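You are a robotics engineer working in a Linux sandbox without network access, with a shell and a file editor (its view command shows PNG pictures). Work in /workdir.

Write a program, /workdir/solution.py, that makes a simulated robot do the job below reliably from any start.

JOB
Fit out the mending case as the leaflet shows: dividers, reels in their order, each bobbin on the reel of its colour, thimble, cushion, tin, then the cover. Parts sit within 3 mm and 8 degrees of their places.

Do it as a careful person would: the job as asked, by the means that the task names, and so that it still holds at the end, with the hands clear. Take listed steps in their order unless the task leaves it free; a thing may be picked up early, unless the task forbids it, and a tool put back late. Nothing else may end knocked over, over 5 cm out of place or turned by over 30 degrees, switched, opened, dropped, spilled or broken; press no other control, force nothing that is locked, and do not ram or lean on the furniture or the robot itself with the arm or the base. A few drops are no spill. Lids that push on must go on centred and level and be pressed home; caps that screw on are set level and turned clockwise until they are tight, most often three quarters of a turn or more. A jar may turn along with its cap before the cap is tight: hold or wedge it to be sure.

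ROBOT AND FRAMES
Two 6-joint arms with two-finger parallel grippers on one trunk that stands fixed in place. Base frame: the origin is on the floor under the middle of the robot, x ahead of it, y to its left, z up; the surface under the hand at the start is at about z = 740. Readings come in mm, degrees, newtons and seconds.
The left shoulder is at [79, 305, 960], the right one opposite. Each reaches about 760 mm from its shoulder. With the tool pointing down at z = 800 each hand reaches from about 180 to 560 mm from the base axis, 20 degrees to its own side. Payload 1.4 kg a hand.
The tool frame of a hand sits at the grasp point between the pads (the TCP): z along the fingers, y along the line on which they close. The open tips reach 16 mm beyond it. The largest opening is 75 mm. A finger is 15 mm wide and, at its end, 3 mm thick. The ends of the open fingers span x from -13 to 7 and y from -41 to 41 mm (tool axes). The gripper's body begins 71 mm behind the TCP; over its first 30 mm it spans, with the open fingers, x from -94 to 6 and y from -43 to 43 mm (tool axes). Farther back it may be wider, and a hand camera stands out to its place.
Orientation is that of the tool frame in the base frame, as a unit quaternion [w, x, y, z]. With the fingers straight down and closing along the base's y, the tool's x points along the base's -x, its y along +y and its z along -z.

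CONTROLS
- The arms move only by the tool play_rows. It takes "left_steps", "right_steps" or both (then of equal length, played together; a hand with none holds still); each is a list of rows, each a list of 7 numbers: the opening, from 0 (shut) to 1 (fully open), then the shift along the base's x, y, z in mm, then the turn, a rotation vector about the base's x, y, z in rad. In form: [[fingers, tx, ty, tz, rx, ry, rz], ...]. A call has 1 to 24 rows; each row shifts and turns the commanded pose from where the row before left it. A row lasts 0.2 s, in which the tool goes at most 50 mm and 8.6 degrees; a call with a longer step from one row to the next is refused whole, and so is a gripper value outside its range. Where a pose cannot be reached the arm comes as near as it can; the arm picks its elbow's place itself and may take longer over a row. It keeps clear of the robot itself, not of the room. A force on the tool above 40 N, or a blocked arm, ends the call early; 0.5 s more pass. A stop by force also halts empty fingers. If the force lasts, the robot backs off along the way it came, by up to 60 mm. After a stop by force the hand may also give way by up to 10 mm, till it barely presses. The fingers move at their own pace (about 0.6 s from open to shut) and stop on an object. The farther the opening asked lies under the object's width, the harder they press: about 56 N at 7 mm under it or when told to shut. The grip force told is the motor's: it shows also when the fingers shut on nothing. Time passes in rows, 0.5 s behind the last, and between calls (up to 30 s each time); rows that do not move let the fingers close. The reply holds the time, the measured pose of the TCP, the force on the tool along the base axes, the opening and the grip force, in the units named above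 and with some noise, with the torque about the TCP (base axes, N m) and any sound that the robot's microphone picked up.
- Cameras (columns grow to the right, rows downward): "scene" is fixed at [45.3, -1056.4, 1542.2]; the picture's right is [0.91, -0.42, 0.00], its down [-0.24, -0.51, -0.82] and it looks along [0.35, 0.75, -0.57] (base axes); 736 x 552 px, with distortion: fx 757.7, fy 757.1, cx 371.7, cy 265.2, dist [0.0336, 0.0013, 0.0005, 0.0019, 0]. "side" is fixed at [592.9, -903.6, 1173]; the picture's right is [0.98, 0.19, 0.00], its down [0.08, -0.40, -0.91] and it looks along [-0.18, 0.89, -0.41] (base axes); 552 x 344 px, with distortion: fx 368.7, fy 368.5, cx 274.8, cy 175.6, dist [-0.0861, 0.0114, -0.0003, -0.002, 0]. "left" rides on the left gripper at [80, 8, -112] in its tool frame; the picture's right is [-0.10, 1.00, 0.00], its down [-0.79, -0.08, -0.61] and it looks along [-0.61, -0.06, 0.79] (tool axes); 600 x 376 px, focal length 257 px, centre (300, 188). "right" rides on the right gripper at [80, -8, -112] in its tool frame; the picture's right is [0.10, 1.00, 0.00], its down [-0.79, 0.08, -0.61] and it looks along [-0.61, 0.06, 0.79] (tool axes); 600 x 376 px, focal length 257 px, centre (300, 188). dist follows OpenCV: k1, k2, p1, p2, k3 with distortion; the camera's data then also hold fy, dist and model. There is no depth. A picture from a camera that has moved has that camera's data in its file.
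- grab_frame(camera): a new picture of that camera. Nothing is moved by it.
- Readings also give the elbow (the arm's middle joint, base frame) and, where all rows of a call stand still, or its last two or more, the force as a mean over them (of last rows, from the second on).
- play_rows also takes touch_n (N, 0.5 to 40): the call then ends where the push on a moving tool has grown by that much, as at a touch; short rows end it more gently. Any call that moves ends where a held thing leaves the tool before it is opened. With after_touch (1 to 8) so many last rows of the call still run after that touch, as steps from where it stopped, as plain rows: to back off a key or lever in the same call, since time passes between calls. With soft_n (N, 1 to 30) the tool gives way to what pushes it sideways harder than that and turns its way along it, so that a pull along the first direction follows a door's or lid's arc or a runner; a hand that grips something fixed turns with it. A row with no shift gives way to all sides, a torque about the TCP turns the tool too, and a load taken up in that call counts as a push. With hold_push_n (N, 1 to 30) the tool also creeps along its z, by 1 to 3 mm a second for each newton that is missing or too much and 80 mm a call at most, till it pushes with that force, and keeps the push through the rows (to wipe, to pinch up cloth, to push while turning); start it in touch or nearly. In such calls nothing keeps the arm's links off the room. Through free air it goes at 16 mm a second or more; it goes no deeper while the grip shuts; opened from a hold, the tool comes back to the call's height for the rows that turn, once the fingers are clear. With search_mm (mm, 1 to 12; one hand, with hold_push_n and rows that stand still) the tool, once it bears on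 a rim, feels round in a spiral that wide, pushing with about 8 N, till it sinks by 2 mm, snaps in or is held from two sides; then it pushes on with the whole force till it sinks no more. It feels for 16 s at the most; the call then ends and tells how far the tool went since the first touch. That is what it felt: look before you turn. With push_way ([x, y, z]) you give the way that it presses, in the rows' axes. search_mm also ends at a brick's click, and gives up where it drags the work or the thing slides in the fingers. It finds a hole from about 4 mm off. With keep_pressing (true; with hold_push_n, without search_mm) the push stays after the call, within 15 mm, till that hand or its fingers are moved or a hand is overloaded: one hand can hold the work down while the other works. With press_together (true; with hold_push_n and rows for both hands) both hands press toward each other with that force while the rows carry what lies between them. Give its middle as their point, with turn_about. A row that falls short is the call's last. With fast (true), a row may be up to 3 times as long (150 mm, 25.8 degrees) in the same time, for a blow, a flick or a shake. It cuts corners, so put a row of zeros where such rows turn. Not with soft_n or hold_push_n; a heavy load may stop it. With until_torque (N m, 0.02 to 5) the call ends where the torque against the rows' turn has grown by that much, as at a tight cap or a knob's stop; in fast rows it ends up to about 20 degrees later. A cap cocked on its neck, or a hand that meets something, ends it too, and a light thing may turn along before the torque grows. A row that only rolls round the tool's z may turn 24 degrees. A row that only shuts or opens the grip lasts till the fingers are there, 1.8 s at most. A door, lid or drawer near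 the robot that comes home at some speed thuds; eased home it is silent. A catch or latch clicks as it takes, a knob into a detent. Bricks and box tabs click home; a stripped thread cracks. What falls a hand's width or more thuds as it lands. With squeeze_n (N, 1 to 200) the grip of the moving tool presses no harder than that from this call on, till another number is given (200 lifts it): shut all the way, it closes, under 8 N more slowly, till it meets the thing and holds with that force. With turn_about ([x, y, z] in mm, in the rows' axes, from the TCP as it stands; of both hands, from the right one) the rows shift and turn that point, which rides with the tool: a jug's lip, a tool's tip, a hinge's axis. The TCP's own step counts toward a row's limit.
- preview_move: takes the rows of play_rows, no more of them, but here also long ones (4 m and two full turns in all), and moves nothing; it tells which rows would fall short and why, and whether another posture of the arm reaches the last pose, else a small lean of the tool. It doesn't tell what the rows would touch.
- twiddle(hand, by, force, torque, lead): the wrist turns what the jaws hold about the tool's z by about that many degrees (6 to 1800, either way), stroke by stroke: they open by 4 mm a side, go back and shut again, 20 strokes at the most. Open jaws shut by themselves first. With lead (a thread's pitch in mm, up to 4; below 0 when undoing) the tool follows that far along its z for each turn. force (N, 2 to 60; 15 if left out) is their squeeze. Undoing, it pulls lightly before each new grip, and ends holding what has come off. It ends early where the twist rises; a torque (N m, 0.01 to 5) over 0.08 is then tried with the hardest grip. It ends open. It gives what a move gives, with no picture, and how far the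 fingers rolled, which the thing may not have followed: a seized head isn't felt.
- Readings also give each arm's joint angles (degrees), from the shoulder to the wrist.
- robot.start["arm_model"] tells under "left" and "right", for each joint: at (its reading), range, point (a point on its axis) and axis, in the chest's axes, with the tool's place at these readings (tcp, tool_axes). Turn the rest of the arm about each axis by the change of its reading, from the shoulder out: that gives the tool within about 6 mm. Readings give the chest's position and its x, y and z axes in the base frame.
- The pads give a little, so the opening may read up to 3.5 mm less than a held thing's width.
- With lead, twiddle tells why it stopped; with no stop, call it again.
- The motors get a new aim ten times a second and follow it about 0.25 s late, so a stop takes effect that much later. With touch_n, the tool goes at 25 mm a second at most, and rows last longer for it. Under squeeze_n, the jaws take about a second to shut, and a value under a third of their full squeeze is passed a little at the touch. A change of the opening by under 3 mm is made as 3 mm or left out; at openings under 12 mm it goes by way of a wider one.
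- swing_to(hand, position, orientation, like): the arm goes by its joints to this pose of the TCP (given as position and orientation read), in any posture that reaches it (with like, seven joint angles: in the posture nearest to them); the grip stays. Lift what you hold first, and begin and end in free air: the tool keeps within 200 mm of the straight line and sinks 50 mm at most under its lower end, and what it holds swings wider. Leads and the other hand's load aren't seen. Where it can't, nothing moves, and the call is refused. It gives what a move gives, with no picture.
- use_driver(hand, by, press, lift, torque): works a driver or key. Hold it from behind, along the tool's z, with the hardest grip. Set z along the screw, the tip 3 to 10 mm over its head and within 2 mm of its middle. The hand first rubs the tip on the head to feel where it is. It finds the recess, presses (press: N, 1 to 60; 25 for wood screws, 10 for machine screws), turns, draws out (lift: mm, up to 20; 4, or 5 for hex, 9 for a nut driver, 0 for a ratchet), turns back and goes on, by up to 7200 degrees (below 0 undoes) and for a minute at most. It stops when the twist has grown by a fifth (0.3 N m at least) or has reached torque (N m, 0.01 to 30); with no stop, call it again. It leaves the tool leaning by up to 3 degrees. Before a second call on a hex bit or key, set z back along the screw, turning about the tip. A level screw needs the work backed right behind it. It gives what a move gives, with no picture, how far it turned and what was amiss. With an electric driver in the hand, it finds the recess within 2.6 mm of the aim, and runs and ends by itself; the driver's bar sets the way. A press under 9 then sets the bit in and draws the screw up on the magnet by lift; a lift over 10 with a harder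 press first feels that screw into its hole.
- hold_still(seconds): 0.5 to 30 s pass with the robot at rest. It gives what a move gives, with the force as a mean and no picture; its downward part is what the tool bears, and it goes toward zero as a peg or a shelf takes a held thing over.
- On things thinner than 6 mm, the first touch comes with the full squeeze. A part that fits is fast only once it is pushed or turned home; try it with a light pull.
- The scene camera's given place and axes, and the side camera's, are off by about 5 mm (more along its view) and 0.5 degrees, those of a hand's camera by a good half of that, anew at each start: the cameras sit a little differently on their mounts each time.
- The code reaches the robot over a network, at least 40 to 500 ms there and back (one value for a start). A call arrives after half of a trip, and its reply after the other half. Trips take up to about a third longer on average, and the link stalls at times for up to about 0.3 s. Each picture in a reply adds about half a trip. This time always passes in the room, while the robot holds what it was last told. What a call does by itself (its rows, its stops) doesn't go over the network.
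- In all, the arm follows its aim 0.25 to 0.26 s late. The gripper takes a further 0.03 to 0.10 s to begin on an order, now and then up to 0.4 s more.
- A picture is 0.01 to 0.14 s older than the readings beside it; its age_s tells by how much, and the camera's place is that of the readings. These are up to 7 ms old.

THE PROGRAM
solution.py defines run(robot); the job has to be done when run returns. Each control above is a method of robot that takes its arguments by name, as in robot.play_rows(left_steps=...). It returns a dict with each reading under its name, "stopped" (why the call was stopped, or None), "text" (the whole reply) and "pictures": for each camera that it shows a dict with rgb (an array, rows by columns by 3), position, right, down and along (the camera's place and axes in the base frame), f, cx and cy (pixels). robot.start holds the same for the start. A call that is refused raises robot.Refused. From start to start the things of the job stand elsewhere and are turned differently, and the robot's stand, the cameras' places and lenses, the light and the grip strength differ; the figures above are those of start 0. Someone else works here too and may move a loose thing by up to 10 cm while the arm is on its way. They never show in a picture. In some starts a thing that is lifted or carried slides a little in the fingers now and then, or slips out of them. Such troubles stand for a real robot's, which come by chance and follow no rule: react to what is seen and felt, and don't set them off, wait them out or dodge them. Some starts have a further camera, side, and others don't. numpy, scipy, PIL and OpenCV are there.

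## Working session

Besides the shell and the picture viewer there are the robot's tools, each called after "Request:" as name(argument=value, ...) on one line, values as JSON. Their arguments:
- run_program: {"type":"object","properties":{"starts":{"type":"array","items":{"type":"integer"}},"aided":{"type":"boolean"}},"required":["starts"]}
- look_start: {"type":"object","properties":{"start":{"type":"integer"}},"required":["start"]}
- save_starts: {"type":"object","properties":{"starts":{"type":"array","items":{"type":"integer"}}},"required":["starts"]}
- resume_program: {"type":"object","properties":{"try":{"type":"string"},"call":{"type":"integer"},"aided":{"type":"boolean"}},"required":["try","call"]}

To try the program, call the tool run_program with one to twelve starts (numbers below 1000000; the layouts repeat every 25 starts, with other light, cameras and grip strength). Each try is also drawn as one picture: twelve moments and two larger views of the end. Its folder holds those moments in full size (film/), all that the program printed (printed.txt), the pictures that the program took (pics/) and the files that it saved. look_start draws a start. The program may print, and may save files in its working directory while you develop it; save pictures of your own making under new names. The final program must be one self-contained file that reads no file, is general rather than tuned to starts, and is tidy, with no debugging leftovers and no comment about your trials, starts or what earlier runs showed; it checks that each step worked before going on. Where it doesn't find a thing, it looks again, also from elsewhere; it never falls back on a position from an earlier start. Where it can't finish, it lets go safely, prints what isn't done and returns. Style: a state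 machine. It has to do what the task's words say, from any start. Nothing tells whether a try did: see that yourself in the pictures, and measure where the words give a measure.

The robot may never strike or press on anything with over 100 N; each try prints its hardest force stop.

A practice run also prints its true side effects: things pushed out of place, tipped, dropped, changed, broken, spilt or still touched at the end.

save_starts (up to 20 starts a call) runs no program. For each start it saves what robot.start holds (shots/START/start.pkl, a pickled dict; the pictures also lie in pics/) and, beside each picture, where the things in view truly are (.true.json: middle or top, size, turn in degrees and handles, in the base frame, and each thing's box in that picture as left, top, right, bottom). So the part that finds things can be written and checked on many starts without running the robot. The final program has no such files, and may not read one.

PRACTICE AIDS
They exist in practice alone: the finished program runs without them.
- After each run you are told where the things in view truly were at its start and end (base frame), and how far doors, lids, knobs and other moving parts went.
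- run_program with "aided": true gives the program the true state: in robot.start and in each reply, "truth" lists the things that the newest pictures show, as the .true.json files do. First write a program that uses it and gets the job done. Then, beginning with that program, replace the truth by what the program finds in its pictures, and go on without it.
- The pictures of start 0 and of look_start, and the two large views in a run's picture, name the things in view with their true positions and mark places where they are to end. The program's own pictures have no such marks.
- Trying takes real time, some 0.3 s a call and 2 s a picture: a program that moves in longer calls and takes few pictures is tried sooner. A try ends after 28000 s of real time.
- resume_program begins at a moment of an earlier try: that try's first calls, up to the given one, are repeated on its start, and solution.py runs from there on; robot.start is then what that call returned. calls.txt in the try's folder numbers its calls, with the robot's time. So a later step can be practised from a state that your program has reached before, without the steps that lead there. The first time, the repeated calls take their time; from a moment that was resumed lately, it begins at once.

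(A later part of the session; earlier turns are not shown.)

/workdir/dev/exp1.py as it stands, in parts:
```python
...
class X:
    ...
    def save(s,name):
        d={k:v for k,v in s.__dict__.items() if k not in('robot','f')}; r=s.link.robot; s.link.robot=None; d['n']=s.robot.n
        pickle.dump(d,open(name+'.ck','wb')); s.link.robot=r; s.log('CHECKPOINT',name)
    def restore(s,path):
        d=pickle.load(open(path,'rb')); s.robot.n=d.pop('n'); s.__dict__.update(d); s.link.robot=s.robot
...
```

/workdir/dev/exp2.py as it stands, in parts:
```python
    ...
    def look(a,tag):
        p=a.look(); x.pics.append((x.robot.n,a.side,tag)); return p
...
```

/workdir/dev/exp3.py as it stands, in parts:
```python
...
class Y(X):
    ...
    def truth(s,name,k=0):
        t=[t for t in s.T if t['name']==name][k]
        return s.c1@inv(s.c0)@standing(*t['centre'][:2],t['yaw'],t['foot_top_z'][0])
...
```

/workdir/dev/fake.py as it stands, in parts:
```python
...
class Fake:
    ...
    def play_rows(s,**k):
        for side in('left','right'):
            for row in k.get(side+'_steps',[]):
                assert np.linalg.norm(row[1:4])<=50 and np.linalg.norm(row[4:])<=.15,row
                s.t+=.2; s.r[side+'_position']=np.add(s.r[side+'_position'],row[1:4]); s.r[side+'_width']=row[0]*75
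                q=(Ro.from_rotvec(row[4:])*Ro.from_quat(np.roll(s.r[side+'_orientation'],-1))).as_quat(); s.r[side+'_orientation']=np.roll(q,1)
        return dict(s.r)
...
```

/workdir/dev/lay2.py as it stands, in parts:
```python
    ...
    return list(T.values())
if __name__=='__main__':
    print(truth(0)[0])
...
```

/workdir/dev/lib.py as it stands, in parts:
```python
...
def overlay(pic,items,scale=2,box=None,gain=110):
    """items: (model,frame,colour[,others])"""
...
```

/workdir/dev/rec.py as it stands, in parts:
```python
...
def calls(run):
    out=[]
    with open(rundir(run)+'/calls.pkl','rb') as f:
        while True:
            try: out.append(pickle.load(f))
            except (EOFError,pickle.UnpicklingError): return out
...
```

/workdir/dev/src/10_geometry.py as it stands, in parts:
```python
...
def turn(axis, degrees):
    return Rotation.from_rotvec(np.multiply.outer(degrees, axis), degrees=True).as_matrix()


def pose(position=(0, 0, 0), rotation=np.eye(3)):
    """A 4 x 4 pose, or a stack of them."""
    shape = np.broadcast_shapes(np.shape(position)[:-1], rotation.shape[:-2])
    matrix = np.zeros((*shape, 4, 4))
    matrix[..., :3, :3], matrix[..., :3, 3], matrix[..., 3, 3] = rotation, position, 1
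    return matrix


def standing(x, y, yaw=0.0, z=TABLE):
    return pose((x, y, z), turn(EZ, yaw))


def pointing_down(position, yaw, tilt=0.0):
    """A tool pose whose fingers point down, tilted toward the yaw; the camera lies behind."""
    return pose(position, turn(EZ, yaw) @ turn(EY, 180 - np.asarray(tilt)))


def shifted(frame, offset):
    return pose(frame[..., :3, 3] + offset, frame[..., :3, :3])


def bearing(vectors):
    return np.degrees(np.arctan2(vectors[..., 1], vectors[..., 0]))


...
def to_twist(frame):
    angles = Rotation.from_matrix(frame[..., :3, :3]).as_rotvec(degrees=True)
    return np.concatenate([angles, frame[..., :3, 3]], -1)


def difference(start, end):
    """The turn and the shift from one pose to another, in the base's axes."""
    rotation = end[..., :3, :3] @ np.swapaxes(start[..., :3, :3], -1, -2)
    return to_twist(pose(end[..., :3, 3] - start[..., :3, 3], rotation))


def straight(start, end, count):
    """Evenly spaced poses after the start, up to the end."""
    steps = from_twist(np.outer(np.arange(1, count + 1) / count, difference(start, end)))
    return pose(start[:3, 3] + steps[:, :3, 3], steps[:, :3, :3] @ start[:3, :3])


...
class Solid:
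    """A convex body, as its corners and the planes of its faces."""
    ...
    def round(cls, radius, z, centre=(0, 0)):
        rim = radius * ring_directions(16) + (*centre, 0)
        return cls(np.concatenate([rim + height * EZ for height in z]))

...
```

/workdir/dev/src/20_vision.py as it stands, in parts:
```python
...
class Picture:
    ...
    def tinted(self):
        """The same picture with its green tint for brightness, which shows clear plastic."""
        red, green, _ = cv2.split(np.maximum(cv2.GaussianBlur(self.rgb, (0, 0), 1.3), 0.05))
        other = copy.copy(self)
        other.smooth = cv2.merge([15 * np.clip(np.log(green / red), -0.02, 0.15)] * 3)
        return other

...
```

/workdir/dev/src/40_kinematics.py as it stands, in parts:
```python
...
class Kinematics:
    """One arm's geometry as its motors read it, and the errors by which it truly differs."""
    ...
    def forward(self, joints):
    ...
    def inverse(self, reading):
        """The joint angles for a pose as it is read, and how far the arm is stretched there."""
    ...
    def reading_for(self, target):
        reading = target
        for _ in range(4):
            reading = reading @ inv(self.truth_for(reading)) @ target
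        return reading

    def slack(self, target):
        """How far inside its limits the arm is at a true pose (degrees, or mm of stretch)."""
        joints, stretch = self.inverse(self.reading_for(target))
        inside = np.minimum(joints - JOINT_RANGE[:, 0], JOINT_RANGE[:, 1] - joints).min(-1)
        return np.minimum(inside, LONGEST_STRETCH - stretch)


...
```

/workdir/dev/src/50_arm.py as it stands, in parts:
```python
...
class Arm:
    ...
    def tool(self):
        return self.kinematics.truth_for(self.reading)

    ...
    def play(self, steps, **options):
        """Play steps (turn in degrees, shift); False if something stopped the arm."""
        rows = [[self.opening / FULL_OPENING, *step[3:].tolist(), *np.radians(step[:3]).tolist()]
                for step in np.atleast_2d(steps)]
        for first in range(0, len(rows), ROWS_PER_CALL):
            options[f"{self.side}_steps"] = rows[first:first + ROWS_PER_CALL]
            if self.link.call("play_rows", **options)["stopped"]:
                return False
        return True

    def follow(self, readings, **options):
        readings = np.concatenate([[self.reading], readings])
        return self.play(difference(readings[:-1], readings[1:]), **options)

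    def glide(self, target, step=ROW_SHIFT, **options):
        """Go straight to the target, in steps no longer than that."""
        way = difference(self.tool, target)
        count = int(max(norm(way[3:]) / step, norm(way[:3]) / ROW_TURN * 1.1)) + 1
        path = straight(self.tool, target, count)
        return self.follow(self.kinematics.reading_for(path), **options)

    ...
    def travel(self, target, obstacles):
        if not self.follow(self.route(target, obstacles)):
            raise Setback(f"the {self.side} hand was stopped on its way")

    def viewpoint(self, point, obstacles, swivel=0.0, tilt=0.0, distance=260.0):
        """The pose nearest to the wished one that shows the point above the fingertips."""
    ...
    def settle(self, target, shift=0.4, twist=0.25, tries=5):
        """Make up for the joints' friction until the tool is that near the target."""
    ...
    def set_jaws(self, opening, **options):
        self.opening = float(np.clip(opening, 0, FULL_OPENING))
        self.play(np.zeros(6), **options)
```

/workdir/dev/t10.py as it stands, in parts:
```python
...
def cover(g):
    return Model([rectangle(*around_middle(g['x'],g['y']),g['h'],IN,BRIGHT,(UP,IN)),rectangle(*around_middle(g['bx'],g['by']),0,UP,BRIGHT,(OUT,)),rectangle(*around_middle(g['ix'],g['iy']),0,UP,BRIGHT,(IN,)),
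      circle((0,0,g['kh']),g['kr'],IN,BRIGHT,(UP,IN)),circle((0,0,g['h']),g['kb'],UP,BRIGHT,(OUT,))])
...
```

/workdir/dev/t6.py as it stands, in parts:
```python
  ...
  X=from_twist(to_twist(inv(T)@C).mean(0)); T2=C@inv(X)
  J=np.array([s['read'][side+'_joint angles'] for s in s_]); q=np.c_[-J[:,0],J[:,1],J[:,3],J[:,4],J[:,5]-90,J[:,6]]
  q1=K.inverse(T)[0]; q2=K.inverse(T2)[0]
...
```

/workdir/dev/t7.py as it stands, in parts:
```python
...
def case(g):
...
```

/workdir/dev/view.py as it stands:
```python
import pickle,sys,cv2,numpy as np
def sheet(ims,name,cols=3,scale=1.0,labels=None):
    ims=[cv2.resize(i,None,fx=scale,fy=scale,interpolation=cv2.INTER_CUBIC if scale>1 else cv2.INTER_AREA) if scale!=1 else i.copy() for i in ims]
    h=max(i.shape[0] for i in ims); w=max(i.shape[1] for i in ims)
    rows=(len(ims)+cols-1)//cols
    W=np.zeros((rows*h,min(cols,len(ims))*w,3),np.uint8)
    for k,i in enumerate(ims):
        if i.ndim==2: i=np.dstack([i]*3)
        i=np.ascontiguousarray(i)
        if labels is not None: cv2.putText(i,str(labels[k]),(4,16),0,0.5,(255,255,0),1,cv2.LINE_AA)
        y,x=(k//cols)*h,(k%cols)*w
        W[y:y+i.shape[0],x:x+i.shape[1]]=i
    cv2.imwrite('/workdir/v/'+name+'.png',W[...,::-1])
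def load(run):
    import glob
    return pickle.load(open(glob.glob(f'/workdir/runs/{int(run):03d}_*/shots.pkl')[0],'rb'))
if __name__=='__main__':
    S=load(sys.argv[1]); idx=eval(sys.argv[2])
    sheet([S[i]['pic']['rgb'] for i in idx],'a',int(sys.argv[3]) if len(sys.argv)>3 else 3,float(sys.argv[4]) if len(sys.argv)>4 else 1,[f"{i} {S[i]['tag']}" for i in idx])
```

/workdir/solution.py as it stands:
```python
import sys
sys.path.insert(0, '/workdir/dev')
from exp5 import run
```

```bash
cd /workdir/dev
cat > jf.py <<'E'
from lib import *
from rec import *
import sys
def reading(r,side):
    w,x,y,z=r[side+'_orientation']; return pose(r[side+'_position'],Rotation.from_quat([x,y,z,w]).as_matrix())
def series(run,side,cmd=None):
    K=Kinematics(1 if side=='left' else -1); out=[]
    for n,name,kw,r in calls(run):
        if side+'_position' not in r: continue
        T=reading(r,side)
        if cmd is None: cmd=T
        rows=kw.get(side+'_steps',[]) if name=='play_rows' else []
        for row in rows: cmd=pose(cmd[:3,3]+row[1:4],Rotation.from_rotvec(row[4:]).as_matrix()@cmd[:3,:3])
        out.append((n,name,len(rows),r['time'],K.inverse(cmd)[0],K.inverse(T)[0],difference(T,cmd),np.sum(rows,0)[1:4] if rows else np.zeros(3)))
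    return out
if __name__=='__main__':
    S=series(sys.argv[1],sys.argv[2]); a,b=int(sys.argv[3]),int(sys.argv[4])
    for p,s in zip(S,S[1:]):
        if a<=s[0]<=b: print(s[0],s[1][:4],s[2],round(s[3]-p[3],1),'dc',str(s[4]-p[4]).replace('  ',' '),'dq',str(s[5]-p[5]).replace('  ',' '),'lag',str(s[4]-s[5]).replace('  ',' '))
E
python3 jf.py 13 left 119 170
```

```text
119 hold 0 1.1 dc [0. 0. 0. 0. 0. 0.] dq [0. 0. 0. 0. 0. 0.] lag [0. 0. 0. 0. 0. 0.]
121 play 1 1.0 dc [-0.09 1.11 -0.75 0.18 0.03 0.02] dq [-0.06 1.27 -1.17 0.58 -0.05 -0.07] lag [-0.03 -0.16 0.42 -0.41 0.08 0.08]
122 play 1 0.8 dc [-0.03 -0.16 0.42 -0.41 0.08 0.08] dq [-0.1 -0.04 0.36 -0.06 0.02 0.42] lag [ 0.04 -0.28 0.48 -0.76 0.14 -0.25]
123 play 1 0.7 dc [ 0.07 -0.12 0.06 -0.36 0.06 -0.34] dq [ 0.02 -0.17 0.13 -0.37 -0.15 -0.5 ] lag [ 0.08 -0.23 0.41 -0.75 0.35 -0.09]
124 hold 0 1.1 dc [0. 0. 0. 0. 0. 0.] dq [-0.01 0.02 -0.03 0.01 -0.  -0.01] lag [ 0.09 -0.25 0.44 -0.76 0.35 -0.08]
126 play 5 1.7 dc [ 0.  0.61 0.74 -1.35 0.  0. ] dq [ 0.07 0.48 0.6 -1.17 0.13 0.05] lag [ 0.02 -0.11 0.58 -0.94 0.22 -0.13]
127 hold 0 1.1 dc [0. 0. 0. 0. 0. 0.] dq [ 0.  0.01 0.01 -0.02 0.  0. ] lag [ 0.02 -0.12 0.57 -0.92 0.22 -0.13]
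129 play 3 1.4 dc [-0.07 -0.72 -0.88 1.7 -0.13 -0.04] dq [-0.03 -0.34 -0.7  1.04 -0.01 -0.03] lag [-0.02 -0.49 0.39 -0.26 0.09 -0.14]
130 hold 0 1.0 dc [0. 0. 0. 0. 0. 0.] dq [ 0.  0.01 0.01 -0.02 0.  0. ] lag [-0.02 -0.5  0.38 -0.24 0.09 -0.14]
132 play 1 1.0 dc [-0.13 -0.04 -0.22 0.31 -0.06 -0.02] dq [ 0.  -0.05 -0.24 0.43 0.13 0.17] lag [-0.15 -0.49 0.4 -0.37 -0.1 -0.33]
133 play 1 0.7 dc [-0.13 0.01 0.02 -0.13 -0.19 -0.18] dq [-0.06 -0.06 0.2 -0.16 -0.01 -0.06] lag [-0.22 -0.43 0.22 -0.33 -0.28 -0.45]
134 play 1 0.8 dc [-0.07 0.07 -0.18 0.03 -0.18 -0.12] dq [-0.16 0.25 -1.07 0.66 -0.26 -0.15] lag [-0.13 -0.6  1.11 -0.96 -0.2 -0.42]
135 play 1 0.8 dc [ 0.09 -0.17 0.87 -0.62 0.08 0.03] dq [-0.04 -0.05 0.89 -0.48 -0.13 0.09] lag [-0.  -0.72 1.09 -1.1  0.01 -0.48]
136 play 1 0.8 dc [ 0.13 -0.13 -0.  -0.15 0.21 -0.07] dq [ 0.04 -0.37 0.73 -0.87 -0.01 -0.42] lag [ 0.09 -0.48 0.35 -0.38 0.23 -0.13]
137 play 1 0.8 dc [ 0.09 0.24 -0.74 0.73 0.23 0.35] dq [ 0.03 0.05 -0.87 0.7  0.01 0.01] lag [ 0.15 -0.3  0.48 -0.35 0.45 0.2 ]
138 hold 0 1.0 dc [0. 0. 0. 0. 0. 0.] dq [0. 0. 0. 0. 0. 0.] lag [ 0.15 -0.3  0.48 -0.35 0.45 0.2 ]
140 play 5 1.8 dc [ 0.  0.6  0.76 -1.36 0.  0. ] dq [-0.06 0.53 0.51 -0.93 0.  0.11] lag [ 0.21 -0.24 0.73 -0.78 0.45 0.09]
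141 hold 0 1.0 dc [0. 0. 0. 0. 0. 0.] dq [-0.  0.13 -0.24 0.22 -0.  0.01] lag [ 0.21 -0.37 0.97 -1.  0.45 0.08]
143 play 3 1.4 dc [ 0.07 -0.89 -0.56 1.22 0.  -0.12] dq [ 0.2 -0.42 -0.74 1.19 0.14 0.02] lag [ 0.08 -0.84 1.16 -0.98 0.31 -0.07]
144 hold 0 1.0 dc [0. 0. 0. 0. 0. 0.] dq [-0.04 -0.14 0.27 -0.26 -0.12 -0.04] lag [ 0.12 -0.71 0.89 -0.72 0.43 -0.03]
146 play 1 1.0 dc [ 0.24 -0.2  0.84 -0.41 0.39 0.58] dq [ 0.27 -0.37 0.96 -0.24 0.65 0.56] lag [ 0.09 -0.54 0.77 -0.88 0.17 -0.01]
147 play 1 0.7 dc [-0.03 0.16 -0.09 -0.18 -0.27 0.02] dq [ 0.09 0.17 -0.16 -0.25 -0.2  0. ] lag [-0.02 -0.54 0.84 -0.81 0.1  0.01]
148 play 1 0.8 dc [-0.11 -0.01 0.06 0.07 -0.07 0.02] dq [ 0.  -0.05 0.3 -0.13 0.11 0. ] lag [-0.14 -0.5  0.6 -0.61 -0.09 0.02]
149 play 1 0.8 dc [-0.12 0.04 -0.23 0.2 -0.18 0.02] dq [-0.19 -0.05 -0.14 0.2 -0.22 0.33] lag [-0.06 -0.41 0.51 -0.62 -0.05 -0.29]
150 play 1 0.8 dc [ 0.07 0.09 -0.09 -0.  0.03 -0.31] dq [ 0.07 0.25 -0.57 0.42 -0.04 -0.33] lag [-0.06 -0.56 0.99 -1.03 0.02 -0.27]
151 play 1 0.7 dc [ 0.01 -0.15 0.47 -0.41 0.08 0.02] dq [-0.09 -0.17 0.56 -0.3 -0.02 -0.07] lag [ 0.04 -0.54 0.89 -1.15 0.12 -0.18]
152 hold 0 1.1 dc [0. 0. 0. 0. 0. 0.] dq [ 0.01 -0.02 0.03 -0.01 0.  0.01] lag [ 0.03 -0.52 0.86 -1.13 0.12 -0.19]
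154 play 5 1.7 dc [ 0.  0.62 0.73 -1.35 0.  0. ] dq [-0.  0.41 0.71 -1.38 -0.22 -0.09] lag [ 0.03 -0.32 0.89 -1.11 0.34 -0.11]
155 hold 0 1.1 dc [0. 0. 0. 0. 0. 0.] dq [0. 0. 0. 0. 0. 0.] lag [ 0.03 -0.32 0.89 -1.11 0.34 -0.11]
157 play 3 1.3 dc [ 0.  -0.65 -0.98 1.89 0.22 0.09] dq [-0.12 -0.76 0.03 0.7 -0.16 -0.19] lag [ 0.15 -0.21 -0.13 0.08 0.71 0.17]
158 hold 0 1.1 dc [0. 0. 0. 0. 0. 0.] dq [ 0.14 -0.06 -0.46 0.22 0.51 0.13] lag [ 0.01 -0.15 0.34 -0.14 0.2  0.03]
160 play 1 0.9 dc [-0.21 0.95 -1.23 0.7 -0.03 -0.06] dq [-0.22 0.94 -1.18 0.79 -0.06 -0.07] lag [ 0.03 -0.14 0.28 -0.23 0.23 0.05]
161 play 1 0.8 dc [ 0.02 0.01 -0.06 -0.09 0.03 0.02] dq [ 0.01 0.11 -0.48 0.38 0.  0.01] lag [ 0.03 -0.23 0.71 -0.7  0.26 0.05]
162 play 1 0.8 dc [ 0.  -0.09 0.42 -0.47 0.03 0. ] dq [ 0.02 0.17 0.23 -0.16 -0.  0.04] lag [ 0.02 -0.48 0.89 -1.01 0.3  0.01]
163 play 1 0.8 dc [-0.01 -0.26 0.19 -0.31 0.03 -0.04] dq [-0.09 -0.17 0.31 -0.49 0.01 0.03] lag [ 0.09 -0.57 0.78 -0.83 0.32 -0.06]
164 play 1 0.8 dc [ 0.08 -0.09 -0.11 0.18 0.02 -0.07] dq [ 0.03 -0.2 -0.04 0.13 0.01 0.01] lag [ 0.15 -0.46 0.7 -0.78 0.33 -0.14]
165 play 1 0.8 dc [ 0.05 0.11 -0.07 0.05 0.02 -0.08] dq [ 0.  -0.09 0.25 -0.17 0.  0. ] lag [ 0.2 -0.26 0.37 -0.56 0.35 -0.23]
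166 hold 0 1.0 dc [0. 0. 0. 0. 0. 0.] dq [-0.05 -0.02 0.06 -0.06 -0.12 -0.04] lag [ 0.25 -0.24 0.31 -0.5  0.47 -0.19]
168 play 5 1.8 dc [ 0.  0.61 0.74 -1.35 0.  0. ] dq [ 0.05 0.44 0.65 -1.21 0.13 -0.06] lag [ 0.19 -0.07 0.41 -0.65 0.35 -0.14]
169 hold 0 1.2 dc [0. 0. 0. 0. 0. 0.] dq [-0.01 -0.02 0.04 -0.02 -0.  -0.01] lag [ 0.2 -0.05 0.37 -0.63 0.35 -0.13]
```

```bash
cd /workdir/dev; cat > jf2.py <<'E'
from jf import *
side=sys.argv[2]; C=[c for c in calls(sys.argv[1]) if side+'_position' in c[3]]
f=lambda v:' '.join(f'{x:5.1f}' for x in v)
for p,c in zip(C,C[1:]):
    if int(sys.argv[3])<=c[0]<=int(sys.argv[4]):
        rows=np.array(c[2].get(side+'_steps',np.zeros((1,7)))).sum(0); d=difference(reading(p[3],side),reading(c[3],side))
        print(c[0],c[1][:4],'cmd',f(rows[1:4]),'|',f(np.degrees(rows[4:])),' got',f(d[3:]),'|',f(d[:3]),' J',f(np.subtract(c[3][side+'_joint angles'],p[3][side+'_joint angles'])))
print(C[5][3]['text'])
E
python3 jf2.py 13 left 129 167
```

```text
129 play cmd  -0.5   0.1   9.4 |   0.2  -0.0   0.0  got   0.1  -0.4   5.7 |   0.0   0.0   0.0  J   0.0  -0.4   0.0  -0.5   0.9   0.0   0.0
130 hold cmd   0.0   0.0   0.0 |   0.0   0.0   0.0  got   0.0   0.0  -0.1 |   0.0   0.0   0.0  J   0.0   0.0   0.0   0.0   0.0   0.0   0.0
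132 play cmd  -0.7  -0.7   1.2 |   0.1  -0.0  -0.1  got  -0.4   0.0   1.4 |   0.0   0.1  -0.2  J   0.0  -0.1   0.0  -0.2   0.3   0.0   0.1
133 play cmd  -0.3  -0.7  -0.2 |   0.1  -0.1   0.1  got  -0.6  -0.2  -0.4 |   0.0   0.0   0.0  J   0.1   0.0   0.0   0.2  -0.1   0.0   0.0
134 play cmd   0.3  -0.5   0.2 |   0.1  -0.1   0.1  got   1.1  -2.0   2.6 |   0.1  -0.2   0.0  J   0.2   0.1   0.0  -0.9   0.5   0.3   0.1
135 play cmd  -0.8   1.5  -2.4 |  -0.0   0.1   0.0  got  -1.8   1.8  -3.5 |   0.3   0.1  -0.1  J   0.0   0.0   0.0   0.8  -0.4   0.1   0.0
136 play cmd   1.0  -0.3   1.1 |  -0.3  -0.0   0.1  got   0.5  -0.2   0.0 |  -0.3  -0.3   0.4  J  -0.1  -0.2   0.0   0.5  -0.6   0.0   0.3
137 play cmd   0.5  -0.1   1.1 |  -0.0   0.2  -0.3  got   1.3  -0.9   3.3 |  -0.1  -0.1   0.0  J   0.0   0.0   0.0  -0.8   0.6   0.0  -0.1
138 hold cmd   0.0   0.0   0.0 |   0.0   0.0   0.0  got   0.0   0.0   0.0 |   0.0   0.0   0.0  J   0.0   0.0   0.0   0.0   0.0   0.0   0.0
140 play cmd   0.0   0.0  -8.0 |   0.0   0.0   0.0  got  -0.5  -0.2  -6.5 |   0.1   0.1  -0.2  J   0.1   0.5   0.0   0.6  -1.0   0.0   0.1
141 hold cmd   0.0   0.0   0.0 |   0.0   0.0   0.0  got   0.0   0.0  -0.1 |   0.1   0.1  -0.0  J   0.0   0.0   0.0   0.0   0.0   0.0   0.0
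143 play cmd   0.5   0.2   9.6 |  -0.2  -0.1   0.2  got   1.0   0.9   6.5 |  -0.1   0.1   0.1  J  -0.2  -0.3   0.0  -1.0   1.4  -0.1  -0.1
144 hold cmd   0.0   0.0   0.0 |   0.0   0.0   0.0  got   0.0   0.0   0.0 |  -0.0  -0.2   0.0  J   0.0   0.0   0.0   0.0   0.0   0.0   0.0
146 play cmd  -0.6   2.2  -2.1 |  -0.1   0.2  -0.4  got  -1.6   2.4  -1.2 |  -0.2   0.5  -0.4  J  -0.2  -0.4   0.0   0.9  -0.3  -0.5  -0.5
147 play cmd   1.0  -0.2  -0.9 |   0.1  -0.3   0.0  got   2.0   0.0  -0.6 |  -0.0  -0.3   0.1  J  -0.2   0.1   0.0   0.1  -0.4   0.0  -0.1
148 play cmd  -1.0  -0.2  -0.3 |   0.1   0.0  -0.1  got  -0.9   0.4  -0.9 |   0.0   0.2  -0.0  J   0.1  -0.1   0.0   0.3  -0.2   0.0   0.0
149 play cmd  -0.1  -0.6   0.6 |   0.1  -0.1  -0.1  got  -0.4  -0.8   1.0 |   0.2  -0.2  -0.5  J   0.2   0.0   0.0  -0.2   0.4   0.3  -0.3
150 play cmd   0.3   0.2  -0.4 |  -0.0   0.1   0.4  got   0.7   0.1   0.4 |   0.1   0.1   0.4  J  -0.1   0.1   0.0  -0.3   0.1   0.0   0.4
151 play cmd  -0.4   0.1  -0.8 |  -0.1  -0.0  -0.0  got  -1.5   0.4  -1.1 |   0.1   0.1  -0.0  J   0.1   0.0   0.0   0.4  -0.2   0.0   0.0
152 hold cmd   0.0   0.0   0.0 |   0.0   0.0   0.0  got   0.0   0.1   0.0 |   0.0   0.0   0.0  J   0.0   0.0   0.0   0.0   0.0   0.0   0.0
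154 play cmd   0.0   0.0  -8.0 |   0.0   0.0   0.0  got   1.0  -0.1  -6.2 |  -0.0  -0.3   0.1  J   0.0   0.4   0.0   0.7  -1.4   0.2   0.1
155 hold cmd   0.0   0.0   0.0 |   0.0   0.0   0.0  got   0.0   0.0   0.0 |   0.0   0.0   0.0  J   0.0   0.0   0.0   0.0   0.0   0.0   0.0
157 play cmd  -1.0   0.1   9.2 |   0.0   0.3  -0.1  got  -1.3   0.3   5.9 |   0.1  -0.1   0.1  J   0.0  -0.9   0.0   0.2   0.7   0.1   0.0
158 hold cmd   0.0   0.0   0.0 |   0.0   0.0   0.0  got   1.2  -1.4   2.6 |  -0.6   0.1  -0.1  J  -0.1   0.1   0.0  -0.7   0.4  -0.4   0.0
160 play cmd  -0.4  -2.0  -2.5 |   0.3   0.3  -0.1  got  -0.9  -1.6  -2.7 |   0.4   0.4  -0.1  J   0.3   0.9   0.0  -1.2   0.8   0.0   0.0
161 play cmd   0.5  -0.4   0.2 |  -0.1  -0.1  -0.0  got   0.6  -0.4   1.2 |   0.0   0.0   0.0  J   0.0   0.1   0.0  -0.4   0.3   0.0   0.0
162 play cmd  -0.1  -0.0  -1.0 |  -0.1  -0.1  -0.0  got  -0.6   0.8  -2.4 |   0.2   0.2  -0.0  J  -0.1   0.1   0.0   0.3  -0.2   0.0   0.0
163 play cmd   0.5  -0.8   1.4 |  -0.3  -0.2   0.0  got   0.1  -1.2   0.2 |  -0.2  -0.3  -0.1  J   0.1  -0.1   0.0   0.3  -0.5   0.0   0.0
164 play cmd   0.4   0.4   1.2 |  -0.0   0.0   0.1  got   0.3   0.0   1.8 |  -0.1  -0.1   0.0  J   0.0  -0.3   0.0   0.1   0.1   0.0   0.0
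165 play cmd   0.1   0.4  -0.6 |   0.0   0.1   0.1  got  -0.3   0.3  -0.4 |   0.0   0.0   0.0  J   0.0   0.0   0.0   0.2  -0.2   0.0   0.0
166 hold cmd   0.0   0.0   0.0 |   0.0   0.0   0.0  got  -0.1   0.0  -0.1 |   0.1  -0.1   0.0  J   0.0   0.0   0.0   0.0   0.0   0.0   0.0
time: 129.5
left_position: [425.7, -40.7, 804.1]
left_orientation: [0.111, 0.706, 0.692, -0.101]
left_ft_force: [-1.2, -0.5, -0.5]
left_mean force: [-0.52, 0.57, -0.73]
left_wrist_torque: [-0.01, 0.0, -0.05]
left_width: 3.2
left_grasp_force: 57.3
left_joint angles: [42.5, 54.1, 0.0, 65.0, 48.6, 77.8, -47.3]
left_elbow: [231.9, 141.9, 1115.1]
right_position: [410.8, -216.9, 815.2]
right_orientation: [0.239, -0.616, 0.723, 0.201]
right_ft_force: [-0.9, -0.6, 0.9]
right_mean force: [-0.83, 0.13, 0.33]
right_wrist_torque: [-0.03, 0.01, -0.01]
right_width: 74.9
right_grasp_force: 0.1
right_joint angles: [3.5, 24.2, 0.0, 116.8, 29.7, 54.6, -74.4]
right_elbow: [188.0, -292.0, 1201.0]
chest position: [-0.0, 0.0, 960.0]
chest axes: [[1.0, 0.0, 0.0], [0.0, 1.0, 0.0], [0.0, 0.0, 1.0]]
```

```bash
cd /workdir/dev; cat > exp6.py <<'E'
from exp5 import *
def loop(a,target,size=1.0):
    """back off in every joint, then come again with the correction"""
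    K=a.kinematics; here=a.reading; q,_=K.inverse(here); goal=K.reading_for(target)
    up=K.inverse(shifted(here,10*size*EZ))[0]-q
    away=np.array([.6*a.sign,0,0,0,1.5,1.5])*size; away[1:4]=np.where(up[1:4]<0,-1,1)*np.maximum(np.abs(up[1:4]),np.array([.7,1.2,1.6])*size)
    T=K.forward(q+away)@inv(K.forward(q))@here
    a.follow([T,T,*straight(T,goal,2)])
def pick(x,a,name,model,height,width,yaw,tilt):
    D=x.truth(name); D=standing(*D[:2,3],yaw)
    grip=pointing_down((0,0,height),0,tilt)@pose((-1,0,-12))
    a.set_jaws(min(75,width+20)); a.travel(shifted(D@grip,70*EZ),ROBOT)
    for h in(30,0):
        p=a.look(); f=Fit([p],model,D,[.2,.2,.01,5,5,.5],(12,8,4,2)); x.log(name,round(f.support,2),f.count,to_twist(inv(D)@f.pose)); D=f.pose
        P=shifted(D@grip,h*EZ); a.glide(P,20); x.st(a,'at',P)
    a.settle(P,1,.5,2); x.st(a,'at',P); a.look()
    a.set_jaws(0,squeeze_n=25); x.st(a,'shut',P); x.grip=inv(D)@a.tool; x.grip[1,3]=0
    a.glide(shifted(P,80*EZ),20); p=a.look(); f=Fit([p],model,a.tool@inv(x.grip),[.3,1,.01,2,2,1],(6,3,2)); x.log('held',f.support,f.count,to_twist(x.grip@inv(a.tool)@f.pose))
    x.grip=inv(f.pose)@a.tool
def rel2(x,a,model,seat,tag,others=()):
    p=a.look(); H=a.tool@inv(x.grip); c=Fit([p],CASE,x.case,[1,1,2,5,5,3],(8,4,2),[Solid.round(15,(0,38)).at(H),*others]); 
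    h=Fit([p],model,H,[.3,1,.01,2,2,1],(4,2,2)); x.case=c.pose
    x.log(tag,round(c.support,2),round(h.support,2),'rel',to_twist(inv(c.pose@seat)@h.pose),'inhand',to_twist(inv(H)@h.pose))
    return c.pose,h.pose
def run(robot):
    x=Y(robot); x.restore('/workdir/runs/013_start24/long.ck')
    x.L.travel(x.L.rest,ROBOT); a=x.R; a.glide(shifted(a.tool,70*EZ))
    pick(x,a,'green cotton reel',REEL,22,29,20,15)
    seat=pose((30,33,FLOOR),turn(EZ,125)); G=x.case@seat@pose(75*EZ)@x.grip; x.log('slack',a.kinematics.slack(G)); a.travel(G,ROBOT)
    c,h=rel2(x,a,REEL,seat,'over'); x.save('reel')
    rng=np.random.default_rng(0)
    for size in(1,1,1,.6,.6,.6):
        G=c@seat@pose((*rng.uniform(-4,4,2),62))@x.grip; a.glide(G,10); x.st(a,f'glide {size}',G)
        for k in range(3): loop(a,G,size); x.st(a,'loop',G)
    for d in((0,0),(1.2,0),(0,1.2),(-2,0),(0,-2),(3,0),(0,3)):
        c,h=rel2(x,a,REEL,seat,f'--- {d}')
        G=c@seat@pose((*d,58))@inv(h)@a.tool; a.glide(G,10); loop(a,G); loop(a,G)
        c,h=rel2(x,a,REEL,seat,'hover'); T=a.tool
        a.play([[0,0,0,0,0,-2.5]]*4+[[0]*6]); x.st(a,'down10',T)
        c,h=rel2(x,a,REEL,seat,'low')
        a.glide(shifted(T,5*EZ),4)
E
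sed -i 's/exp5/exp6/' ../solution.py; python3 -c "import exp6"
```

```text
(no output)
```

Request:
resume_program(try="013_start24", call=227)

```text
start 24: the program ran to its end; ended at 335 s after 120 calls; force stops 0; side effects: mc reel green is still touched; picture: runs/014_start24/film.png
truly, at the start (base frame, mm): mending case middle [453.0, 32.0, 771.0], turned -84.0 degrees; long divider middle [413.0, 357.0, 758.0], turned -76.0 degrees; short divider middle [297.0, 329.0, 758.0], turned -76.0 degrees; short divider middle [336.0, 338.0, 758.0], turned -76.0 degrees; short divider middle [375.0, 348.0, 758.0], turned -76.0 degrees; red cotton reel middle [298.0, -37.0, 759.0], turned -16.0 degrees; red bobbin middle [288.0, -347.0, 746.0], turned -172.0 degrees; blue cotton reel middle [468.0, -378.0, 759.0], turned -1.0 degrees; blue bobbin middle [583.0, -292.0, 746.0], turned 10.0 degrees; green cotton reel middle [386.0, -249.0, 759.0], turned 42.0 degrees; green bobbin middle [320.0, -82.0, 746.0], turned -88.0 degrees; black cotton reel middle [258.0, 35.0, 759.0], turned 13.0 degrees; black bobbin middle [597.0, 83.0, 746.0], turned 81.0 degrees; thimble middle [345.0, -313.0, 751.0], turned -142.0 degrees; pin cushion middle [594.0, -109.0, 760.0], turned 165.0 degrees; button tin middle [472.0, -217.0, 763.0], turned 98.0 degrees
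truly, at the end (base frame, mm): mending case middle [428.0, -32.0, 771.0], turned -91.0 degrees; long divider middle [428.0, -32.0, 760.0], turned -91.0 degrees; short divider middle [297.0, 329.0, 758.0], turned -77.0 degrees; short divider middle [336.0, 338.0, 758.0], turned -77.0 degrees; short divider middle [375.0, 348.0, 758.0], turned -77.0 degrees; red cotton reel middle [298.0, -37.0, 759.0], turned -16.0 degrees; red bobbin middle [288.0, -347.0, 746.0], turned -172.0 degrees; blue cotton reel middle [468.0, -378.0, 759.0], turned -1.0 degrees; blue bobbin middle [583.0, -292.0, 746.0], turned 10.0 degrees; green cotton reel middle [459.0, -58.0, 822.0], turned 56.0 degrees; green bobbin middle [320.0, -82.0, 746.0], turned -88.0 degrees; black cotton reel middle [258.0, 35.0, 759.0], turned 13.0 degrees; black bobbin middle [597.0, 83.0, 746.0], turned 81.0 degrees; thimble middle [345.0, -313.0, 751.0], turned -142.0 degrees; pin cushion middle [594.0, -109.0, 760.0], turned 165.0 degrees; button tin middle [472.0, -217.0, 763.0], turned 98.0 degrees
```

```bash
cd /workdir; cat runs/014_start24/log.txt | sed 's/  */ /g'; ls runs/014_start24/pics | grep png | tr '\n' ' '
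```

```text
233 green cotton reel 0.96 88.87982780243131 [-0.02 -0.04 -0. -1.08 0.39 0.14]
234 at [ 0.31 0.11 -0.28 0.11 0.47 1.35] F [ 0.4 -0.9 1.6] w 48.6 
236 green cotton reel 0.95 93.5827700951382 [-0.01 -0.07 -0. -0.74 0.18 -0.08]
237 at [ 0.11 -0.14 -0.21 -0.22 0.34 0.28] F [-0.6 -1.5 2.4] w 48.6 
237 at [ 0.11 -0.14 -0.21 -0.22 0.34 0.28] F [-0.6 -1.5 2.4] w 48.6 
240 shut [-0.12 -0.19 -0.13 0.08 -0.05 -0.21] F [-1.5 -0.7 0.8] w 27.7 
243 held 0.7795523505630579 56.57958994285722 [-0.07 -0.61 -0. -0.25 -0.2 -0.18]
243 slack 34.55195687604644
246 over 0.86 0.89 rel [ 0.06 -0.33 0.4 -1.29 0.95 74.32] inhand [-0.06 -0.12 -0. 0.08 -0. -0.04]
246 CHECKPOINT reel
247 glide 1 [ 0.24 0.06 -0.2 0.77 -1.09 0.51] F [-0.1 0.5 1.7] w 27.7 
248 loop [-0.41 0.18 -0.15 0.19 -0.47 -0.4 ] F [-1.2 -0.5 0.7] w 27.7 
249 loop [-0.07 -0.06 -0.24 0.24 0.73 0.81] F [-2.3 -2.7 1.4] w 27.7 
250 loop [-0.07 -0.19 0.11 -0.98 1.4 -0.28] F [-2.3 -2.5 -0.2] w 27.4 
251 glide 1 [-0.17 0.03 0.23 -0.42 -0.29 -0.58] F [ 2. 1.8 -0.2] w 27.4 
252 loop [ 0.29 -0.04 -0.31 -0.29 -2.11 0.74] F [-1.9 -2.1 -1.3] w 27.4 
253 loop [-0.07 0.18 0.03 1.69 0.05 -0.59] F [-4.5 -2.3 -0.7] w 27.4 
254 loop [ 0.05 -0.14 0.02 -0.94 0.6 -0.67] F [2.4 0.4 0.2] w 27.4 
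255 glide 1 [0.3 0.04 0.42 0.23 0.79 1.5 ] F [-4.5 -2.5 -0.7] w 27.4 
256 loop [-0.19 0.02 -0.4 0.29 -0.59 0.21] F [-2.3 -0.7 0.6] w 27.4 
257 loop [-0.22 -0.13 0.21 0.58 -1.3 1.13] F [-0.2 -0.1 1.2] w 27.4 
258 loop [ 0.37 0.08 -0.19 -0.47 1.88 -1.22] F [1.1 0.4 1. ] w 27.4 
259 glide 0.6 [-0.02 0.3 0.27 -0.96 -0.2 -1.01] F [ 2.9 1.8 -0.5] w 27.4 
260 loop [-0.35 -0.29 -0.18 -0.49 -0.17 0.24] F [-0.4 -0.2 0.2] w 27.4 
261 loop [ 0.29 -0.18 0.15 0.41 -1. -0.38] F [ 3.1 1.5 -0.9] w 27.4 
262 loop [-0.15 0.14 -0.13 1.01 1.36 0.19] F [-1.2 -2.6 -0.1] w 27.4 
263 glide 0.6 [-0.3 0.21 -0.03 -0.31 -0.55 -0.7 ] F [ 5.6 4. -0.8] w 27.4 
264 loop [ 0.26 -0.08 0.15 -0.26 0.02 0.01] F [1.3 0.3 0.4] w 27.4 
265 loop [ 0.24 0.03 0.05 -0.36 0.43 1.51] F [-1.5 -0.3 0.6] w 27.4 
266 loop [-0.26 -0.14 -0.27 -0.63 -0.46 -0.88] F [-3.7 -3.7 0.8] w 27.4 
267 glide 0.6 [ 0.07 0.12 0.01 0.86 0.69 -0.21] F [-4.9 -2.4 -0.8] w 27.4 
268 loop [-0.38 -0.05 0.2 -0.72 -0.43 0.72] F [-1.8 -0.4 1.2] w 27.4 
269 loop [ 0.44 0.12 -0.03 1.07 -0.23 -0.31] F [-5.2 -3.2 -1. ] w 27.4 
270 loop [ 0.11 -0.23 -0.24 -1.05 0.55 -0.48] F [-2.2 -1.4 -0.4] w 27.4 
272 --- (0, 0) 0.85 0.83 rel [-0.04 -0.25 -0.44 1.97 -4.65 61.61] inhand [-0.05 -0.15 -0. -0.01 -0.01 0.06]
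277 hover 0.84 0.81 rel [-0.26 -0.04 -0.19 -1.47 -0.5 57.45] inhand [-0.04 -0.13 -0. -0.05 0.02 0.08]
278 down10 [ -0.01 0.01 -0. 0.63 -0.74 -11.03] F [ 3.3 1.8 -0.3] w 27.4 
280 low 0.83 0.84 rel [-0.26 0.04 -0.05 -1.19 -0.16 45.85] inhand [-0.05 -0.12 0. 0.04 0. -0.03]
283 --- (1.2, 0) 0.86 0.8 rel [-0.26 0.01 0.05 -0.94 0.81 60.33] inhand [-0.04 -0.14 -0. -0.03 0.01 0.06]
288 hover 0.85 0.81 rel [-0.15 0.25 -0.27 -0.16 -0.45 59.6 ] inhand [-0.05 -0.14 -0. -0.04 0.01 0.07]
289 down10 [ 0.2 -0.05 0.38 -0.29 -0.47 -12.53] F [3. 1.2 0.3] w 27.4 
291 low 0.83 0.85 rel [-0.08 0.26 0.15 -0.26 0.33 46.24] inhand [-0.04 -0.11 0. 0.04 0.01 -0.02]
294 --- (0, 1.2) 0.86 0.86 rel [ 0.03 0.06 -0.21 2.26 1.21 64.64] inhand [-0.04 -0.14 0. -0.03 0.01 0.06]
299 hover 0.85 0.82 rel [-0.06 0.08 -0.07 -0.02 0.53 57.47] inhand [-0.03 -0.12 -0. -0.05 0.02 0.07]
300 down10 [-0. 0. -0. 0.12 -0.23 -7.32] F [0.2 0.2 0.7] w 27.4 
302 low 0.84 0.83 rel [-0.12 0.07 -0.05 0.01 0.35 50.37] inhand [-0.04 -0.1 -0. -0.01 0.02 0.01]
305 --- (-2, 0) 0.86 0.79 rel [-0.17 -0.05 -0.03 0.22 0.47 59.68] inhand [-0.03 -0.14 -0. -0.05 0.01 0.09]
310 hover 0.84 0.8 rel [-0.27 -0.23 -0.15 -4.26 0.61 57.92] inhand [-0.03 -0.12 -0. -0.06 0.02 0.08]
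311 down10 [ 0.33 -0.6 0.02 2.24 1.2 -7.09] F [ 0.2 -0.4 0.7] w 27.4 
313 low 0.84 0.83 rel [-0.38 -0.96 -0.02 -0.84 0.5 50.95] inhand [-0.03 -0.16 -0. 0.01 0.02 0.03]
316 --- (0, -2) 0.84 0.83 rel [-0.07 0.48 0.06 -5.57 2.12 58.39] inhand [-0.03 -0.14 0. -0. 0.03 0.03]
321 hover 0.87 0.82 rel [ 0.11 -0.31 -0.18 1.63 -3.71 58.89] inhand [-0.03 -0.18 -0. -0.01 0.01 0.07]
322 down10 [-0.05 0.1 0.11 -1.08 -0.34 -5.52] F [ 1.9 0.4 11.3] w 27.4 
324 low 0.85 0.81 rel [ 0.08 -0.32 -0.09 0.87 -3.36 54.82] inhand [-0.02 -0.12 -0. -0.05 0.01 0.09]
327 --- (3, 0) 0.86 0.82 rel [ 0.09 -0.27 0.04 2.7 -2.49 57.99] inhand [-0.03 -0.13 -0. -0.02 0. 0.08]
332 hover 0.84 0.85 rel [ 0.01 0.11 -0.07 3.43 -0.37 60.49] inhand [-0.03 -0.13 -0. -0.05 0.01 0.1 ]
333 down10 [-0.14 0.07 -0.01 0.41 0.39 -6.93] F [ 1.9 1.1 10.8] w 27.4 
335 low 0.83 0.79 rel [-0.01 0.2 0.1 4.25 0.59 54.68] inhand [-0.01 0.05 0. -0.09 0. 0.1 ]
338 --- (0, 3) 0.85 0.81 rel [ 0.02 0.42 0.13 3.02 0.79 58.45] inhand [-0.01 0.03 0. -0.13 0.01 0.15]
343 hover 0.82 0.78 rel [ 0.17 0.19 0.22 0.13 4.27 57.76] inhand [-0. 0.04 0. -0.17 0.01 0.18]
344 down10 [-0.14 0.07 -0.01 -0.57 -0.82 -4.21] F [-2.3 -2. 8.5] w 27.4 
346 low 0.84 0.81 rel [ 0.13 0.12 0.28 0.01 4.26 54.83] inhand [-0. 0.03 0. -0.1 0.01 0.12]
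257_right.png 264_right.png 267_right.png 270_right.png 275_right.png 278_right.png 306_right.png 312_right.png 315_right.png 318_right.png 323_right.png 327_right.png 330_right.png 335_right.png 338_right.png 341_right.png 347_right.png 350_right.png 353_right.png 358_right.png 362_right.png 365_right.png 370_right.png 373_right.png 376_right.png 382_right.png 385_right.png 
```

```bash
cd /workdir/dev
cat > exp7.py <<'E'
from exp6 import *
def run(robot):
    x=Y(robot); x.restore('/workdir/runs/013_start24/long.ck')
    a=x.L; x.R.glide(shifted(x.R.tool,70*EZ)); x.R.travel(x.R.rest,ROBOT); a.set_jaws(75)
    C=x.c1@inv(x.c0)@standing(643,347,175); K=C[:3,3]+73*EZ; az=bearing(K-a.kinematics.shoulder); x.pics=[]
    for P in (a.viewpoint(C[:3,3],UNKNOWN,0,20,280),a.viewpoint(C[:3,3],UNKNOWN,-40,20,280),pointing_down(K+(-60,0,50),az,30),pointing_down(K+(-50,0,30),az,50),pointing_down(K+(-45,0,15),az,62),pointing_down(K+(0,0,45),az,35)):
        a.travel(P,ROBOT); p=a.look(); f=Fit([p.tinted()],COVER,C,[.2,.2,2,5,5,.5],(8,4,3)); x.log(f.support,f.count,to_twist(inv(C)@f.pose)); x.pics.append(p)
    x.C=C; x.save('cover')
E
sed -i 's/exp6/exp7/' ../solution.py; python3 -c "import exp7"
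```

```text
(no output)
```

Request:
resume_program(try="013_start24", call=227)

```text
start 24: the program ran to its end; ended at 236 s after 21 calls; force stops 0; side effects: none; picture: runs/015_start24/film.png
truly, at the start (base frame, mm): mending case middle [453.0, 32.0, 771.0], turned -84.0 degrees; long divider middle [413.0, 357.0, 758.0], turned -76.0 degrees; short divider middle [297.0, 329.0, 758.0], turned -76.0 degrees; short divider middle [336.0, 338.0, 758.0], turned -76.0 degrees; short divider middle [375.0, 348.0, 758.0], turned -76.0 degrees; red cotton reel middle [298.0, -37.0, 759.0], turned -16.0 degrees; red bobbin middle [288.0, -347.0, 746.0], turned -172.0 degrees; blue cotton reel middle [468.0, -378.0, 759.0], turned -1.0 degrees; blue bobbin middle [583.0, -292.0, 746.0], turned 10.0 degrees; green cotton reel middle [386.0, -249.0, 759.0], turned 42.0 degrees; green bobbin middle [320.0, -82.0, 746.0], turned -88.0 degrees; black cotton reel middle [258.0, 35.0, 759.0], turned 13.0 degrees; black bobbin middle [597.0, 83.0, 746.0], turned 81.0 degrees; thimble middle [345.0, -313.0, 751.0], turned -142.0 degrees; pin cushion middle [594.0, -109.0, 760.0], turned 165.0 degrees; button tin middle [472.0, -217.0, 763.0], turned 98.0 degrees
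truly, at the end (base frame, mm): mending case middle [428.0, -32.0, 771.0], turned -91.0 degrees; long divider middle [428.0, -32.0, 760.0], turned -91.0 degrees; short divider middle [297.0, 329.0, 758.0], turned -77.0 degrees; short divider middle [336.0, 338.0, 758.0], turned -77.0 degrees; short divider middle [375.0, 348.0, 758.0], turned -77.0 degrees; red cotton reel middle [298.0, -37.0, 759.0], turned -16.0 degrees; red bobbin middle [288.0, -347.0, 746.0], turned -172.0 degrees; blue cotton reel middle [468.0, -378.0, 759.0], turned -1.0 degrees; blue bobbin middle [583.0, -292.0, 746.0], turned 10.0 degrees; green cotton reel middle [386.0, -249.0, 759.0], turned 42.0 degrees; green bobbin middle [320.0, -82.0, 746.0], turned -88.0 degrees; black cotton reel middle [258.0, 35.0, 759.0], turned 13.0 degrees; black bobbin middle [597.0, 83.0, 746.0], turned 81.0 degrees; thimble middle [345.0, -313.0, 751.0], turned -142.0 degrees; pin cushion middle [594.0, -109.0, 760.0], turned 165.0 degrees; button tin middle [472.0, -217.0, 763.0], turned 98.0 degrees
```

```bash
cd /workdir/dev; cat ../runs/015_start24/log.txt | sed 's/  */ /g'; python3 -c "
from exp7 import *
d=pickle.load(open('../runs/015_start24/cover.ck','rb'))
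sheet([overlay(p,[(COVER,d['C'],(255,0,0))],1.3,(0,0,600,280),130) for p in d['pics']],'a',2)"
```

```text
233 0.3195455051622592 80.52970997584461 [-0.04 -0. -0.53 -1.3 -1.2 0.15]
236 0.3732232746142346 88.92642185647588 [-0.05 0.02 -0.47 -4.41 -0.25 0.09]
239 0.33780758629313745 84.83488937753913 [-0.04 0.06 -0.47 -2.1 -0.66 0.35]
242 0.2461559250761123 62.30600196332103 [-0. 0.03 0.98 -1.58 -2.08 0.02]
245 0.29980006077202076 69.18914183265281 [-0.03 -0.07 -0.34 2.39 -1.75 -0.06]
248 0.2933543693708454 67.6007713574556 [-0.01 0.01 0.2 -1.13 0.33 0.22]
248 CHECKPOINT cover
```

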